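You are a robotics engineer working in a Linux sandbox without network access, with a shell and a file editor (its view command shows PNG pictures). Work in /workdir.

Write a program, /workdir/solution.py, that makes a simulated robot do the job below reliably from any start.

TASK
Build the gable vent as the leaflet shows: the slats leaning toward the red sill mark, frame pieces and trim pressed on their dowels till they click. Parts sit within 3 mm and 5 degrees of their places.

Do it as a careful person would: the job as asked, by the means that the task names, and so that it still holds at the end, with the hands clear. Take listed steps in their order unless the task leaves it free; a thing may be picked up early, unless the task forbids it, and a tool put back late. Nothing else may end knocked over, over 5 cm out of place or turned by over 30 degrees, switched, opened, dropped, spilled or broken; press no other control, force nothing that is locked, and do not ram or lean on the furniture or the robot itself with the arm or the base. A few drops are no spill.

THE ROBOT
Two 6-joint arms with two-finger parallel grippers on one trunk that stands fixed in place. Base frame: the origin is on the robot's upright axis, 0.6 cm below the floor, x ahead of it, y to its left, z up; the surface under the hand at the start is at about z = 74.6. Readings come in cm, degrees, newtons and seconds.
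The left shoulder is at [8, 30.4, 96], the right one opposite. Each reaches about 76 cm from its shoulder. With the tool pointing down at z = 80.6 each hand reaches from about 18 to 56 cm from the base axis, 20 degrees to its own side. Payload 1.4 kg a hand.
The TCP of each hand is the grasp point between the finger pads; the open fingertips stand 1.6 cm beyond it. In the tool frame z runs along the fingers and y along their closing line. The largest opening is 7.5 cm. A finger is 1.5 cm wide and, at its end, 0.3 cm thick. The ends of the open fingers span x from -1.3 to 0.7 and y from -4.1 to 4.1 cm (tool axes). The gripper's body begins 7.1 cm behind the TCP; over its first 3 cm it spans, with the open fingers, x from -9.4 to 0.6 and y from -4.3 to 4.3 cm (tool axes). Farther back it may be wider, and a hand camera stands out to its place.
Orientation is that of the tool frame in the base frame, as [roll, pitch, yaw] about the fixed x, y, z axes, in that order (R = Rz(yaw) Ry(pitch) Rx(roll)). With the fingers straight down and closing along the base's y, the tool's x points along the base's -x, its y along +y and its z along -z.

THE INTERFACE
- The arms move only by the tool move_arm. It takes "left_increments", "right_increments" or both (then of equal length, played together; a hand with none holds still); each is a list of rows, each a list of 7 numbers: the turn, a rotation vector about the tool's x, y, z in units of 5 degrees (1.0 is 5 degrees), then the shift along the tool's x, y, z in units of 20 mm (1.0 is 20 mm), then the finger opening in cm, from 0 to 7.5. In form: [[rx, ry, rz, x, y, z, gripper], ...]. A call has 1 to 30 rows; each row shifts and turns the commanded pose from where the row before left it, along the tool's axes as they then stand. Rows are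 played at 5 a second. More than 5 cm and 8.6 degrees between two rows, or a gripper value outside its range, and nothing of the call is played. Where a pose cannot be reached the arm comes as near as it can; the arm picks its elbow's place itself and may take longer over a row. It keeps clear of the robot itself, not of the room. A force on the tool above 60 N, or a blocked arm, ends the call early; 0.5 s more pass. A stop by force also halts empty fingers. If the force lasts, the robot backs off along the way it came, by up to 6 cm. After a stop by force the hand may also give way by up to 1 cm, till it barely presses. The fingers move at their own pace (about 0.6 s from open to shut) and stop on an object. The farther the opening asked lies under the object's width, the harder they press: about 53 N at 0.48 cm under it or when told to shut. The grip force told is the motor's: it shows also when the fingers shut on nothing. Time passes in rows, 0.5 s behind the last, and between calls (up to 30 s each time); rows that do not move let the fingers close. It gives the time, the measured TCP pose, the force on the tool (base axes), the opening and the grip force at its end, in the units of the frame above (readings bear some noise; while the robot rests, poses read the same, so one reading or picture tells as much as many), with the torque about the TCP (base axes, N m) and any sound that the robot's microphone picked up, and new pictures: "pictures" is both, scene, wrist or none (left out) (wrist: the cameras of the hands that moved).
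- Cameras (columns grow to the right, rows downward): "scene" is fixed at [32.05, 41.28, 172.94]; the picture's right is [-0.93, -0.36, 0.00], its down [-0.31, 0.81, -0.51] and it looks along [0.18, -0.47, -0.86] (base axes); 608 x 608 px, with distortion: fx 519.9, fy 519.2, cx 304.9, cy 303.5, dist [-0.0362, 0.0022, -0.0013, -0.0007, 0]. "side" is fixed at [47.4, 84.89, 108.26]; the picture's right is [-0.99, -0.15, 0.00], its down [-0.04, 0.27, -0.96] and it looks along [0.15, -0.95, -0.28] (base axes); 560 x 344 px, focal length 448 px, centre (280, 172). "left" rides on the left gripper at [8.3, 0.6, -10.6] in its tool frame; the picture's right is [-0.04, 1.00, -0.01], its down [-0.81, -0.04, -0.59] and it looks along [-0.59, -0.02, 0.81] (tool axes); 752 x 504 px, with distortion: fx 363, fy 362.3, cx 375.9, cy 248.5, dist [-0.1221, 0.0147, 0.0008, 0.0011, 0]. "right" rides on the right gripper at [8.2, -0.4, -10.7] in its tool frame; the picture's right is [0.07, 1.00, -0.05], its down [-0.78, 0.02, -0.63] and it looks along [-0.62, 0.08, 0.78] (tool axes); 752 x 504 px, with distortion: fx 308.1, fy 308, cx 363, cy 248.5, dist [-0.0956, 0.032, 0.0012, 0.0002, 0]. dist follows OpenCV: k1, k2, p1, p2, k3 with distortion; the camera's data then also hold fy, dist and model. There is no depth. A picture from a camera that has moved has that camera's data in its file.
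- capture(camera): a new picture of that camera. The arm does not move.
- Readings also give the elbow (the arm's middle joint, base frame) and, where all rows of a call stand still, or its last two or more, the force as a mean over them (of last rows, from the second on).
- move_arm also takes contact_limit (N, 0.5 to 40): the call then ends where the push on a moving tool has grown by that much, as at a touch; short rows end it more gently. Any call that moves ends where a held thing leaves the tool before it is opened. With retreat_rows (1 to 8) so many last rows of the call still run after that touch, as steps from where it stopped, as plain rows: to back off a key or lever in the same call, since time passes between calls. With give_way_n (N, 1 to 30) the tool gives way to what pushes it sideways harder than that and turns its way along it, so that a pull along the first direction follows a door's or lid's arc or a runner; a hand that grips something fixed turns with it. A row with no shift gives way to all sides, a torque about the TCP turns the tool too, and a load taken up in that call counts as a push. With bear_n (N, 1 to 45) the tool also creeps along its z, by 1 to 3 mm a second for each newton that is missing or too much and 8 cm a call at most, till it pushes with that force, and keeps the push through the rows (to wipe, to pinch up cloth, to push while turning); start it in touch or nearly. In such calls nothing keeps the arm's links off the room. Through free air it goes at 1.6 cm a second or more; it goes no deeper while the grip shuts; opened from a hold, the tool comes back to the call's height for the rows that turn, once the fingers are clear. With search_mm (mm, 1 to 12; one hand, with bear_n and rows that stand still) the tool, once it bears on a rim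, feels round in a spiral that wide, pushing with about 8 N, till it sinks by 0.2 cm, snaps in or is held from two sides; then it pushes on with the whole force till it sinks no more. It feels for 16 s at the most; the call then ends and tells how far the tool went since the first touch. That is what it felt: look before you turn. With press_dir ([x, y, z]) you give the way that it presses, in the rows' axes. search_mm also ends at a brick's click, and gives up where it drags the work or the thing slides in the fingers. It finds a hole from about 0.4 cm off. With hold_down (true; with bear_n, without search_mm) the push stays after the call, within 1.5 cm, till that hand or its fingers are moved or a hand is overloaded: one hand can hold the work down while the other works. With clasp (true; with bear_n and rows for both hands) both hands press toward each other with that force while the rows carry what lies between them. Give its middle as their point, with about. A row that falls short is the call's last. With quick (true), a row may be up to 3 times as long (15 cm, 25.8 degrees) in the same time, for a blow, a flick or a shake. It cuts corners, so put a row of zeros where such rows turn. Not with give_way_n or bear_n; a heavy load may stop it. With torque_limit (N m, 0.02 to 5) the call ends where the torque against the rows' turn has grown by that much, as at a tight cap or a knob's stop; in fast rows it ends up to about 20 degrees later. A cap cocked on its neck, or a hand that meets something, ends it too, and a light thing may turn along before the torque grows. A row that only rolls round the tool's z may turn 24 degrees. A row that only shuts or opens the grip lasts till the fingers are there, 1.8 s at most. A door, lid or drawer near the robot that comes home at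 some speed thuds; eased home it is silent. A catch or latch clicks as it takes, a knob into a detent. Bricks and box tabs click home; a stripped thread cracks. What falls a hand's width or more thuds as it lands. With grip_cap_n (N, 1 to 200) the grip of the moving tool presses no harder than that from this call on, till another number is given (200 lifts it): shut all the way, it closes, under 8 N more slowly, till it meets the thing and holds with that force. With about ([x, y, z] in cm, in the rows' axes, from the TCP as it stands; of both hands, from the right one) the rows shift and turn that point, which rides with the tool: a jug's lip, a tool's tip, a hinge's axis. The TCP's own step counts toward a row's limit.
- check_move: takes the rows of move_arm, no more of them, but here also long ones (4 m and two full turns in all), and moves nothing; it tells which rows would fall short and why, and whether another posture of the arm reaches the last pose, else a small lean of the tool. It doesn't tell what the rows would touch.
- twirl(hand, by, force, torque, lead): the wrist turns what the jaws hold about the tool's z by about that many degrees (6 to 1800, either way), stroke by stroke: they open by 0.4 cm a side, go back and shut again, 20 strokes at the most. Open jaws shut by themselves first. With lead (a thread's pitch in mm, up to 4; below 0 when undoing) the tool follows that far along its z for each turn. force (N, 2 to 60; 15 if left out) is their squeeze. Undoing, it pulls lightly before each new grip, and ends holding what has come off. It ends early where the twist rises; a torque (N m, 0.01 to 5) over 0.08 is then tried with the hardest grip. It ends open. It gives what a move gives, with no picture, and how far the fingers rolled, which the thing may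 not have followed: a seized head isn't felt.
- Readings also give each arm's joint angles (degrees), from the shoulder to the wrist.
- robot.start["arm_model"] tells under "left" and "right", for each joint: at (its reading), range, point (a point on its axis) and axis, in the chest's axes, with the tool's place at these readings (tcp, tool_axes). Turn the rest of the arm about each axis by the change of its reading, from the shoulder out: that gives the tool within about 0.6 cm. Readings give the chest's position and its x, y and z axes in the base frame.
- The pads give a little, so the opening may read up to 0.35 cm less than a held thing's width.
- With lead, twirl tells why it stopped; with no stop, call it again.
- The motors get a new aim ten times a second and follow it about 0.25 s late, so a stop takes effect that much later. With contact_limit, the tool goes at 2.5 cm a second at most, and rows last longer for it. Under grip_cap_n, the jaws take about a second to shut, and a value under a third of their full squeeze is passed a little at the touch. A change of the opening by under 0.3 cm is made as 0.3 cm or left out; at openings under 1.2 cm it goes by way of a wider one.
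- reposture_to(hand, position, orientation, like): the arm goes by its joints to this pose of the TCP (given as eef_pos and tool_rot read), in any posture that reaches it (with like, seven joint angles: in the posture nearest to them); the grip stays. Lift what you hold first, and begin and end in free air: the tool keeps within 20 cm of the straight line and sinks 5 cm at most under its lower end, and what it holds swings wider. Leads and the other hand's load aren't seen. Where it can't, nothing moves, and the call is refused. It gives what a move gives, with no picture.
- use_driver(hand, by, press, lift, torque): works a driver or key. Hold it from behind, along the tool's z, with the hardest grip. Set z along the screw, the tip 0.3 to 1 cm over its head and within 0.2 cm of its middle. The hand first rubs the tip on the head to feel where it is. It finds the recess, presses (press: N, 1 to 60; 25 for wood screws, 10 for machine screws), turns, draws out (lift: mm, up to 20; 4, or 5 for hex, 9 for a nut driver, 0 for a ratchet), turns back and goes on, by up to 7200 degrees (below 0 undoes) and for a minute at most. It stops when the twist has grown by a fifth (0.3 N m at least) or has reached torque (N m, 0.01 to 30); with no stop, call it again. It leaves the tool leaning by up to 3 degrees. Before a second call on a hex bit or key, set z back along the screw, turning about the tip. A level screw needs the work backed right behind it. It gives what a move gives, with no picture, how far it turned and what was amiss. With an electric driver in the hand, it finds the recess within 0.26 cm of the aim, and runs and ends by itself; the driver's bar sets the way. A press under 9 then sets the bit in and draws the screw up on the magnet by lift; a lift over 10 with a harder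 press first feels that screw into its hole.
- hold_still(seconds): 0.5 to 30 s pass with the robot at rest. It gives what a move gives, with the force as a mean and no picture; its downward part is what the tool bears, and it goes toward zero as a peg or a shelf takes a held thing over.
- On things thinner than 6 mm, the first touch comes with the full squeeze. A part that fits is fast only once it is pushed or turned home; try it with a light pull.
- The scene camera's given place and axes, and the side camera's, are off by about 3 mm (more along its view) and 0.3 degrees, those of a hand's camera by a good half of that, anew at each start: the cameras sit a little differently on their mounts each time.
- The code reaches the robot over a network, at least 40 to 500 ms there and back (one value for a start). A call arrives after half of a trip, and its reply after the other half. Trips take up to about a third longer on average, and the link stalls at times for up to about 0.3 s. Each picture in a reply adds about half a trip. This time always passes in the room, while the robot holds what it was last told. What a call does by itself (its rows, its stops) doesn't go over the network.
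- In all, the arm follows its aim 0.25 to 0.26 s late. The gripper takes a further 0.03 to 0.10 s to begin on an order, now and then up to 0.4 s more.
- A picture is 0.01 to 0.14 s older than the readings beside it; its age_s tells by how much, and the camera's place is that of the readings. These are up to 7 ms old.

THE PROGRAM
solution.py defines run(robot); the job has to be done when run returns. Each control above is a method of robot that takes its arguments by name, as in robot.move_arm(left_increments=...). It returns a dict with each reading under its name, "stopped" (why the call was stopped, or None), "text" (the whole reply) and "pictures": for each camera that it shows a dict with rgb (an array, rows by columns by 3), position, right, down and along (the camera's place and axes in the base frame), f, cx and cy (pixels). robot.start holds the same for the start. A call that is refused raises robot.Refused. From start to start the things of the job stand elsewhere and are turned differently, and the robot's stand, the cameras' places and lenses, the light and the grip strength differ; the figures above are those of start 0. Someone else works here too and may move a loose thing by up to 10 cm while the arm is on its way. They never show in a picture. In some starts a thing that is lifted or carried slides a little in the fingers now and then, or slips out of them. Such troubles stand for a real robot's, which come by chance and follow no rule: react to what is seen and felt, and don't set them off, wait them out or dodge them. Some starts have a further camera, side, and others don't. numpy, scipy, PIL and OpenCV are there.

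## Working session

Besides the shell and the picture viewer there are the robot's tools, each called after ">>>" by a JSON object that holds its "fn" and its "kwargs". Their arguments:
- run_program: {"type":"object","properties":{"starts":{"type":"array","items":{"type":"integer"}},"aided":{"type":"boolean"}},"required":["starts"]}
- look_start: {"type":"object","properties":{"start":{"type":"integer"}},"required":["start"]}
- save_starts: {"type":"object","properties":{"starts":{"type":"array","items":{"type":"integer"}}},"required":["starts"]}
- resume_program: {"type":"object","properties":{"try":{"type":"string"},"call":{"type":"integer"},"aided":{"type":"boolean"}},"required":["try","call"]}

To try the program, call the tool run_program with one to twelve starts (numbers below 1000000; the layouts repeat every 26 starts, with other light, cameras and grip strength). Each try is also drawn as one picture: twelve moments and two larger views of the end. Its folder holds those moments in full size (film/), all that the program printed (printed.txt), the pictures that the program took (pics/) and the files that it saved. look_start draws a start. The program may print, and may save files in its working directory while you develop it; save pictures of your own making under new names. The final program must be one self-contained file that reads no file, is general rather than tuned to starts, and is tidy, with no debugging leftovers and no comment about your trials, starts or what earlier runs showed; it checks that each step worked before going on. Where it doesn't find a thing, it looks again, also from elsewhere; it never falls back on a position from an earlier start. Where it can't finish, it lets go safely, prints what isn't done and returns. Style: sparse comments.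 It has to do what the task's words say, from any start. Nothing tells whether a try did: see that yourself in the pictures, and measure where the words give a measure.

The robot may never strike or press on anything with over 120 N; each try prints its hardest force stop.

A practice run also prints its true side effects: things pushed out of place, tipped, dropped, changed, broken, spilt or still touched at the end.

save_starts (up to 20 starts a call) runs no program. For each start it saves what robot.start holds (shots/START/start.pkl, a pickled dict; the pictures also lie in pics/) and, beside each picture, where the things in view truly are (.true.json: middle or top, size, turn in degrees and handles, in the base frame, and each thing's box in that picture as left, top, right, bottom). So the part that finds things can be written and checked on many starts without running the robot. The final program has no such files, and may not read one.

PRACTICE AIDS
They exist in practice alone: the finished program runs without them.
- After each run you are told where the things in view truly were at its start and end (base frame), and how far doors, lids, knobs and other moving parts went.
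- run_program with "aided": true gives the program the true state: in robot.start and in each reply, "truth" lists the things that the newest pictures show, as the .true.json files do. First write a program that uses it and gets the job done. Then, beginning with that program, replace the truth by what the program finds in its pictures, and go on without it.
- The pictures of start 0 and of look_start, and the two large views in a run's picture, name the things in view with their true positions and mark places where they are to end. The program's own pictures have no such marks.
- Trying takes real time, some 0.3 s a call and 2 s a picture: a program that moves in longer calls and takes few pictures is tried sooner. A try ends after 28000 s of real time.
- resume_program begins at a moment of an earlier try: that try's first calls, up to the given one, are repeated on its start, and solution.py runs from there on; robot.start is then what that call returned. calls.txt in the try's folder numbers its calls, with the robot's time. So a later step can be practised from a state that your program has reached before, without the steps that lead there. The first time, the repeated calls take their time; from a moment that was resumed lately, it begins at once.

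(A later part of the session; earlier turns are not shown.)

```bash
cd /workdir && cp -r src /tmp/src_ctx13_0 && wc -l src/*
```

```text
   174 src/a_geometry.py
   188 src/b_shapes.py
   262 src/c_vision.py
   238 src/d_arm.py
   204 src/e_world.py
   232 src/f_finding.py
   547 src/g_plan.py
   133 src/h_motion.py
   117 src/i_survey.py
   422 src/j_job.py
  2517 total
```

```bash
cd /workdir && cat src/j_job.py
```

```text
# ---------------------------------------------------------------- the job

# One corner goes in first and is laid against its wall, then the other end comes down: depth, tilt, shift along the part.
THREADING = np.array([(0.1, 4, -0.25), (0.4, 4, -0.25), (0.4, 4, -0.25), (0.4, 4, 0), (0.4, 4, 0.2), (0.4, 3, 0.22),
                      (0.45, 2, 0.22), (0.5, 1, 0.22), (0.55, 0, 0.18)])


class Fitting:
    """A part's way into its seat: at the height `walls` it gets between its neighbours, at `pins` onto its dowels."""

    def __init__(self, world, seat, part, flip):
        self.world, self.seat, self.part, self.flip = world, seat, part, flip
        lean = np.radians(LEAN)
        walls = {"slat": JAMB[2] / np.cos(lean) + SLAT[2] + SLAT[0] * np.tan(lean), "rail": 2 * JAMB[2],
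                 "short trim": 2 * LONG_TRIM[2]}
        self.walls, self.pins = world.size * walls.get(part.kind, 0), world.size * DOWEL_HEIGHT * (part.kind != "slat")
        self.top, self.feet = max(self.walls, self.pins), np.array([(0, -0.8, -1), (0, 0.8, -1)]) * part.shape.half
        self.up = self.pose(0)[:3, 2]

    def pose(self, height, tilt=0.0, along=0.0):
        """A tilt raises the end at -y if it is positive, the other one if not. A slat ducks under its slots' upper lips."""
        corner = np.array([0, np.sign(tilt), -1]) * self.part.shape.half
        across = 0 if self.pins else np.interp(self.walls - height, (0.3, 0.55, 0.9, 1.8), (-0.04, -0.15, -0.15, 0))
        return self.world.seat_pose(self.seat) @ twist(np.array([-tilt, 0, 0, across, along, height]), corner) @ self.flip

    def tool(self, *place):
        return self.pose(*place) @ inv(self.part.local)

    @property
    def ends(self):
        return apply(self.part.local, self.feet)

    def offsets(self):
        return apply(inv(self.pose(0)) @ self.part.pose, self.feet) - self.feet

    def heights(self):
        return self.offsets() @ self.pose(0)[2, :3] / self.up[2]

    def entered(self):
        return (abs(self.offsets()) < (0.45, 0.45, 0.85 * self.pins or 3)).all()


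class Job(Surveyor):
    def __init__(self, robot):
        super().__init__(robot)
        self.seats = leaflet()

    def build(self):
        for seat in self.seats:
            self.persist(seat)
        self.park()

    def persist(self, seat):
        mishap, self.clicked = None, False
        for attempt in range(16):
            try:
                for arm in self.arms.values():
                    if arm.held and attempt % 2 == 0:
                        self.set_down(arm)
                if mishap or self.world.edge is None or self.planner.spot_cost(self.world.frame.pose[None], [seat])[0] > 3 * HARD:
                    self.survey(mishap and mishap.place)
                    self.bring_frame()
                return self.fill(seat)
            except Mishap as error:
                print(mishap := error)
        raise mishap

    def fill(self, seat):
        fitting, seen = self.occupant(seat), 0
        for arm in self.arms.values() if fitting else ():
            if arm.held:
                self.set_down(arm)
            seen = self.oversee(arm, fitting.part, fitting.part.pose, seen)
        if not seat.part:
            holder = next((arm for arm in self.arms.values() if arm.held), None)
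            self.secure(fitting or self.mount(self.get_ready(holder or self.fetch(seat), seat), seat))
        self.check(seat.part, 0.5)

    def occupant(self, seat):
        for part in self.world.known():
            if part.kind == seat.kind and not isinstance(part.parent, Arm):
                for fitting in (Fitting(self.world, seat, part, flip) for flip in part.shape.flips[:2]):
                    if fitting.entered():
                        return fitting
        return None

    def close_on(self, part, grasp):
        """Takes hold of a part that lies free or is held out by the other hand."""
        world, arm, giver = self.world, grasp.arm, part.parent if isinstance(part.parent, Arm) else None

        def tool(back):
            return part.pose @ grasp.tool @ shift(-back * Z)

        if not giver:
            self.park(world.other(arm))
        arm.opening, planned, skew = grasp.opening, part.middle, apart(grasp.tool, grasp.squared)[1]
        self.travel(arm, arm.solve(tool(grasp.depth + 3.5)))
        part.doubt(0.4, 0.08)
        views = self.confirm(part, arm.side, giver.side if giver else "scene")
        loose = () if self.surveyed else world.known(part, *world.boards, *world.stack(world.frame))
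        neighbours = [body for body in loose if norm(body.middle - planned) < 20]
        shifted = norm(part.middle - planned) > (2.5 if self.surveyed else 1)
        if not giver and (shifted or any(gone([body], views) for body in neighbours)):
            raise Mishap(f"things have moved near the {part.kind}", planned)
        try:
            self.glide(arm, tool(grasp.depth + 0.7))
            self.settle(arm, tool(grasp.depth + 0.7), 0.13, loose=arm.pose[:3, 2], tries=3)
            self.glide(arm, tool(0), 0.7)
            if self.settle(arm, tool(0), 0.15, tries=2) > 0.6:
                raise Mishap(f"the fingers didn't get round the {part.kind}", planned)
            pose = part.pose
            for newtons in (3, 9, 20, 200) if skew > 5 else (200,):  # a part that snaps round kicks its neighbours
                self.grip(arm, 0, grip_cap_n=newtons)
            if not -0.5 < arm.width - grasp.width < 0.35 + skew / 20:
                raise Mishap(f"missed the {part.kind}", planned)
        except Mishap:
            self.planner.failed_grasps.append(tool(0))
            self.grip(arm, grasp.opening)
            self.withdraw(arm, -arm.pose[:3, 2], grasp.depth + 3.5)
            raise
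        offset = (inv(arm.pose) @ pose @ grasp.tool)[:3, 3] * (1, 0, 1)
        part.put(arm.pose @ shift(offset) @ inv(grasp.squared), np.array((0.7, 2, 0.7)) + skew / 4,
                 np.array((0.15, 0.1, 0.15)) + skew / 60, arm, arm.pose)
        arm.held, arm.clasp, self.surveyed = part, min(arm.width, grasp.width), False
        if giver:
            self.let_go(giver, 2.5)
            self.withdraw(giver, -giver.pose[:3, 2], 6)

    def let_go(self, arm, wider):
        arm.held = None
        self.grip(arm, arm.width + wider)

    def withdraw(self, arm, direction, distance):
        """Moves straight out, then bends toward the shoulder as far as the reach demands."""
        home = unit((shoulder(arm.side) - arm.pose[:3, 3]) * (1, 1, 0))
        share = np.linspace(0, 1, int(distance / 1.2) + 3)[1:, None]
        paths = [arm.solve(shift(part * distance * (share * direction + share ** 2 * bend * home)) @ arm.pose)
                 for part in (1, 0.6, 0.3) for bend in (0, 0.2, 0.5, 1)]
        self.follow(arm, next((p for p in paths if slack(p).min() > min(0, slack(arm.q) - 1)), paths[-1]))

    def set_down(self, arm):
        part, tool = arm.held, self.planner.resting_place(arm)
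        self.travel(arm, arm.solve(shift(8 * Z) @ tool))
        self.glide(arm, shift(-0.4 * Z) @ tool, 0.7)
        part.forget()
        self.let_go(arm, 1.5)
        self.withdraw(arm, unit(Z - arm.pose[:3, 2]), 8)

    def bring_frame(self):
        """Slides the frame to where the hands reach the seats that are left."""
        world, frame, seats = self.world, self.world.frame, [seat for seat in self.seats if not seat.part]
        for _ in range(0 if any(arm.held for arm in self.arms.values()) else 6):
            way = self.planner.frame_way(seats, 0.5 if len(world.stack(frame)) == 1 else 4)
            grasp, way = self.planner.frame_grasp(way) if len(way) > 1 else (None, way)
            if not grasp:
                return
            arm, tight = grasp.arm, self.planner.side_room(way[1:]).min() < 0.7
            self.close_on(frame, grasp)
            goal = shift((world.table + frame.shape.half[2] - way[-1, 2, 3]) * Z) @ way[-1]
            stops = [frame.pose, *way[1:]]
            try:
                self.follow(arm, arm.solve(np.vstack([line(a, b, 1.2, 4) for a, b in zip(stops, stops[1:])]) @ inv(frame.local)))
            finally:
                frame.put(goal, (0.02, 0.02, 3), (0.7, 0.7, 0.02))
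                self.let_go(arm, grasp.opening - arm.width)
                self.withdraw(arm, unit(Z - arm.pose[:3, 2]), 9)
                if tight:
                    self.mistrust(frame.middle)
            self.confirm(frame, arm.side, "scene")
            if tight:
                self.survey()

    def fetch(self, seat):
        parts = [part for part in self.world.known() if part.kind == seat.kind and not part.fixed]
        parts = [part for part in parts if self.world.over_frame(part)] or parts
        options = [(grasp, part) for part in parts if (grasp := self.planner.first_grasp(part, seat)) and grasp.cost < NO]
        if not options:
            if parts and self.surveyed:
                self.draw(parts[0])
            raise Mishap(f"no grasp on a {seat.kind}", parts[0].middle if parts else None)
        grasp, part = min(options, key=lambda o: o[0].cost)
        self.close_on(part, grasp)
        self.lift(grasp.arm, grasp)
        return grasp.arm

    def poise(self, part, place, newtons, stroke=0 * Z):
        """Brings the shut fingers over a place of a part; gives the arm, its pose in touch, and the place in tool axes."""
        cost, arm, tool = self.planner.pressing(apply(part.pose, place), newtons, stroke)
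        if cost >= NO:
            raise Mishap(f"no way to press the {part.kind}", part.middle)
        grip = inv(part.pose) @ tool
        self.park(self.world.other(arm))
        arm.opening = 0
        self.travel(arm, arm.solve(shift(3 * Z) @ tool))
        self.confirm(part, arm.side)
        return arm, part.pose @ grip, apply(inv(grip), place)

    def touch(self, arm, tool):
        self.glide(arm, shift(0.7 * Z) @ tool)
        self.settle(arm, shift(0.3 * Z) @ tool, 0.12, loose=Z, tries=3)

    def draw(self, part):
        place, stroke = self.planner.stroking(part)
        arm, tool, point = self.poise(part, place, 4, stroke)
        self.touch(arm, tool)
        rows = np.arange(28)
        forces = np.outer(np.interp(rows, (0, 2, 25, 27), (0, 4, 4, 0)), 0.3 * unit(stroke) - Z)
        self.push(arm, shift(np.outer(ramp(rows, 3, 24), stroke)) @ tool, forces, point)
        self.withdraw(arm, Z, 7)

    def lift(self, arm, grasp):
        """Takes the held part up, or puts it back if something else comes along."""
        world, part, start, askew = self.world, arm.held, arm.pose, arm.width > grasp.width + 0.04
        bases = [world.frame] if world.over_frame(part) else world.boards if askew else []
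        for rise in (2.5, 5) if askew else (7,):
            self.withdraw(arm, Z, rise)
            if arm.width > grasp.width + 0.35 or (arm.tool(arm.goal) - arm.pose)[2, 3] > 3 or self.came_along(arm, *bases):
                self.put_back(arm, start, grasp.opening - arm.width)
                self.planner.failed_grasps.append(start)
                raise Mishap(f"the {part.kind} doesn't come free", part.middle)

    def came_along(self, arm, *bases):
        views = self.look(arm.side, "scene") if bases else []
        return any(gone(self.world.stack(base), views) and not self.trace_on_table(base, views) for base in bases)

    def put_back(self, arm, tool, wider):
        self.glide(arm, tool, 0.5)
        arm.held.put(tool @ arm.held.local, 3, 0.5)
        self.let_go(arm, wider)
        self.withdraw(arm, -arm.pose[:3, 2], 7)

    def get_ready(self, arm, seat):
        """Passes the part from hand to hand till one holds it so that it can be seated."""
        part = arm.held
        for limit in (14, 20, 30, NO):
            part.doubt((0.5, 3, 0.5), (0.25, 0.05, 0.25), arm.pose)
            self.confirm(part, arm.side, "scene")
            cost = self.planner.seating(arm, seat)[0]
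            if cost < limit:
                return arm
            _, pose, grasp = self.planner.handover(arm, part, seat, inv(part.local)[None], arm.width, np.zeros(1))
            if (grasp.cost >= NO or limit == NO) and cost < NO + 12:
                return arm
            if grasp.cost >= NO or limit == NO:
                self.set_down(arm)
                raise Mishap(f"no way to hand the {part.kind} over", arm.pose[:3, 3])
            self.travel(arm, arm.solve(pose @ inv(part.local)))
            part.doubt((0.5, 3, 0.5), (0.2, 0.05, 0.2), arm.pose)
            self.confirm(part, arm.side, "scene")
            if norm(apply(part.pose, part.shape.hull) - apply(pose, part.shape.hull)).max() < 2:
                self.close_on(part, grasp)
                self.park(arm)
                arm = grasp.arm

    def mount(self, arm, seat):
        """Sets the held part onto its dowels or into its slots, and lets go."""
        world, part = self.world, arm.held
        _, flip, release = self.planner.seating(arm, seat)
        fitting, self.clicked = Fitting(world, seat, part, flip), False
        self.park(world.other(arm))
        self.travel(arm, arm.solve(fitting.tool(fitting.top + 2.5)))
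        try:
            self.insert(arm, fitting, release + 0.2)
        except Mishap:
            if not self.clicked:
                self.back_out(arm, fitting)
                raise
        part.put(fitting.pose(0.2 if fitting.pins else 0), (1, 0.3, 0.1), (0.03, 0.05, 0.3 + release), world.frame)
        self.let_go(arm, 1.6 if fitting.pins else 0.8)
        self.withdraw(arm, fitting.up, 7)
        return fitting

    def back_out(self, arm, fitting):
        """Lifts the part out, rocking it so that the frame doesn't come along."""
        start, inside = arm.pose, arm.held and fitting.heights().min() < fitting.top - 0.2
        heights = np.arange(0.3, min(fitting.top, 4), 0.3)
        tools = shift(np.outer(heights, fitting.up)) @ start @ turn("y", 4 * np.sin(3 * heights))
        if inside and slack(arm.solve(tools)).min() > 0:
            self.push(arm, tools, np.zeros((len(tools), 3)), Z)
        self.withdraw(arm, fitting.up, 6)
        if inside and fitting.pins and self.came_along(arm, self.world.frame):
            self.put_back(arm, start, 0.8)

    def oversee(self, helper, part, pose, seen=0, postures=()):
        """Brings the free hand's camera to where it sees a side of a part that will be at this pose."""
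        spots = grid((-1, 1), (-1, -0.5, 0.5, 1), (-1, 1))
        sides = unit(spots * (1, 0.2, 0) @ pose[:3, :3].T + 0.55 * Z)
        shown = sides[:, 2] > 0.2
        return self.watch(helper, apply(pose, spots[shown] * part.shape.half), sides[shown], 8, seen, postures)

    def check(self, part, doubt):
        """Looks with both hands at a part and at the frame, either of which may have been shifted."""
        frame = self.world.frame
        if isinstance(part.parent, Arm):
            part.doubt(doubt * np.array((0.3, 4, 0.3)), doubt * np.array((0.35, 0.02, 0.35)), part.parent.pose)
        frame.doubt((0, 0, 0.5 * doubt), (0.2 * doubt, 0.2 * doubt, 0))
        if gone(self.world.stack(frame), self.confirm(part, *self.arms)):
            raise Mishap("the frame has moved", frame.middle)

    def insert(self, arm, fitting, last):
        postures, seen = [arm.solve(fitting.tool(height)) for height in (fitting.top, -1)], 0
        threading = THREADING * ((1.6, 1.3, 1.2) if fitting.part.kind == "rail" else 1)
        first = max((1, -1), key=lambda end: slack(arm.solve(fitting.tool(fitting.top + 1, 4 * end))))
        for attempt in range(10):
            if attempt % 5 == 0:
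                seen = self.oversee(self.world.other(arm), fitting.part, fitting.pose(fitting.top), seen, postures)
                self.check(fitting.part, 1.3)
            height = fitting.heights().max()
            if self.clicked or height < last + (min(0.4 + attempt / 20, 0.56) if fitting.pins else 0.9):
                return
            if self.planner.seating(arm, fitting.seat)[0] > NO + 12 or self.world.inland(self.world.frame.middle) < 4:
                break
            outside, end = 0 < fitting.walls < height + (0.25 if fitting.pins else 1.2), first * (1, -1, -1, 1)[attempt % 4]
            if outside or fitting.pins:
                height, lean = (fitting.walls, threading[0, 1:] * end) if outside else (fitting.pins, ())
                if attempt == 0 or outside:
                    self.glide(arm, fitting.tool(height + 0.8, *lean), 0.6)
                    self.settle(arm, fitting.tool(height + 0.45, *lean), 0.12, fitting.ends, fitting.up, 3)
                    self.check(fitting.part, 0.25)
                stray = shift(RANDOM.normal(0, 0.012 * attempt, 3) * (1, 1, 0))
                self.settle(arm, stray @ fitting.tool(height + 0.2, *lean), 0.07 + 0.03 * outside, fitting.ends, fitting.up, 10)
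            if outside:
                self.push(arm, [fitting.tool(height - depth, tilt * end, along * end) for depth, tilt, along in threading],
                          0 * threading, Z)
                height -= threading[-1, 0]
            if fitting.pins:
                goal = fitting.pins + 0.6 if height > fitting.pins + 1 else last
                self.slide(arm, fitting, height, goal, (3.5 if goal == last else 1.5) + attempt / 2)
            else:
                self.feed(arm, fitting, height, last, attempt)
            self.check(fitting.part, 1)
        raise Mishap(f"the {fitting.seat.name} doesn't go in", self.world.frame.middle)

    def slide(self, arm, fitting, start, end, newtons):
        """Pushes a part in along its way, and eases off where it has got to."""
        share = np.linspace(0, 1, 7 + int(start - end))[1:]
        self.push(arm, [fitting.tool(start + (end - start) * s ** 1.3) for s in share],
                  -np.outer(newtons * share ** 2.5, fitting.up), fitting.ends.mean(0))
        height = np.clip(fitting.heights().mean() + 0.1, end, fitting.top)
        self.push(arm, [fitting.tool(height)] * 2, -np.outer((newtons / 2, 0.3), fitting.up), fitting.ends.mean(0))

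    def feed(self, arm, fitting, start, end, attempt):
        """Wriggles a slat down its slots in short strokes, as one that catches would drag the frame along."""
        share, wriggle = np.linspace(0, 1, 7)[1:], np.array((1, 1, -0.5, -0.5, 0.5, 0)) * (0.5 + attempt / 6)
        upper_side = unit(Z - fitting.up[2] * fitting.up)
        for length in (1.4, 1.8, 2.4):
            goal = max(start - length, end)
            self.push(arm, [fitting.tool(start + (goal - start) * s) for s in share],
                      np.outer(wriggle, upper_side) - np.outer(share * (0.5 + attempt / 3), fitting.up), fitting.ends.mean(0))
            start = np.clip(fitting.heights().mean(), end, fitting.top)
            if goal == end or start > goal + 0.7:
                break
        dragged = abs(fitting.offsets()[:, 0].mean())
        self.world.frame.doubt((0, 0, dragged), (0.7 * dragged, 0.7 * dragged, 0))
        self.push(arm, [fitting.tool(start)] * 2, np.zeros((2, 3)), Z)

    def secure(self, fitting):
        """Presses a part home: till it clicks or, a slat, till it is seen to be down."""
        part, frame = fitting.part, self.world.frame
        (centre, half), holes = part.shape.boxes[0], part.shape.holes
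        span = holes[0] if fitting.pins else 0.6 * half * Y
        presses = [(0, 52), (1, 36), (-1, 36), (0, 60)]
        while not self.clicked:
            self.check(part, 0.5)
            if not presses or not fitting.pins and fitting.heights().max() < 0.25:
                break
            share, most = presses.pop(0)
            place = span * (1, share, 0) + (centre + half) * Z
            self.press(fitting, place, range(12, most + 1, 8) if fitting.pins else (3, most / 6))
            part.doubt((1, 0.2, 0), (0, 0, 0.2))
        if not fitting.pins:
            if fitting.heights().max() > 0.5:
                raise Mishap(f"{fitting.seat.name} isn't down", part.middle)
            part.put(fitting.pose(0), (0.3, 2, 0.3), 0.08, frame)
        elif self.clicked:
            part.put(fitting.pose(0), 0.15, 0.03, frame)
        else:
            if "trim" in part.kind:  # its two faces look much alike, and it only clicks with the beads up
                part.put(part.pose @ turn("y", 180), 1, 0.1)
            raise Mishap(f"the {fitting.seat.name} didn't click", part.middle)
        part.fixed, fitting.seat.part = True, part

    def press(self, fitting, place, forces):
        """Bears on a place of a part with the shut fingers, harder and harder."""
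        part, newtons = fitting.part, 0
        arm, tool, point = self.poise(part, place, forces[-1] * 0.7)
        if not fitting.entered():
            raise Mishap(f"the {fitting.seat.name} has left its place", part.middle)
        try:
            self.touch(arm, tool)
            for force in forces:
                self.push(arm, [tool] * 3, -np.outer(np.linspace(newtons, force, 3), Z), point)
                newtons = force
                if self.clicked:
                    break
            self.push(arm, [tool] * 7, -np.outer(np.linspace(newtons, 0, 7), Z), point)
        except Mishap as mishap:
            print(mishap)
        self.withdraw(arm, Z, 7)
        if not self.clicked:
            self.oversee(self.world.other(arm), part, part.pose)

    def give_up(self):
        for step, arm in itertools.product((self.set_down, self.park), self.arms.values()):
            try:
                if arm.held or step == self.park:
                    step(arm)
            except Exception as error:
                print(error)


def run(robot):
    job = Job(robot)
    try:
        job.build()
    except Exception as error:
        print("Stopping:", error)
        job.give_up()
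    missing = [seat.name for seat in job.seats if not seat.part]
    print("Not done: " + ", ".join(missing) if missing else "The vent is built.")
```

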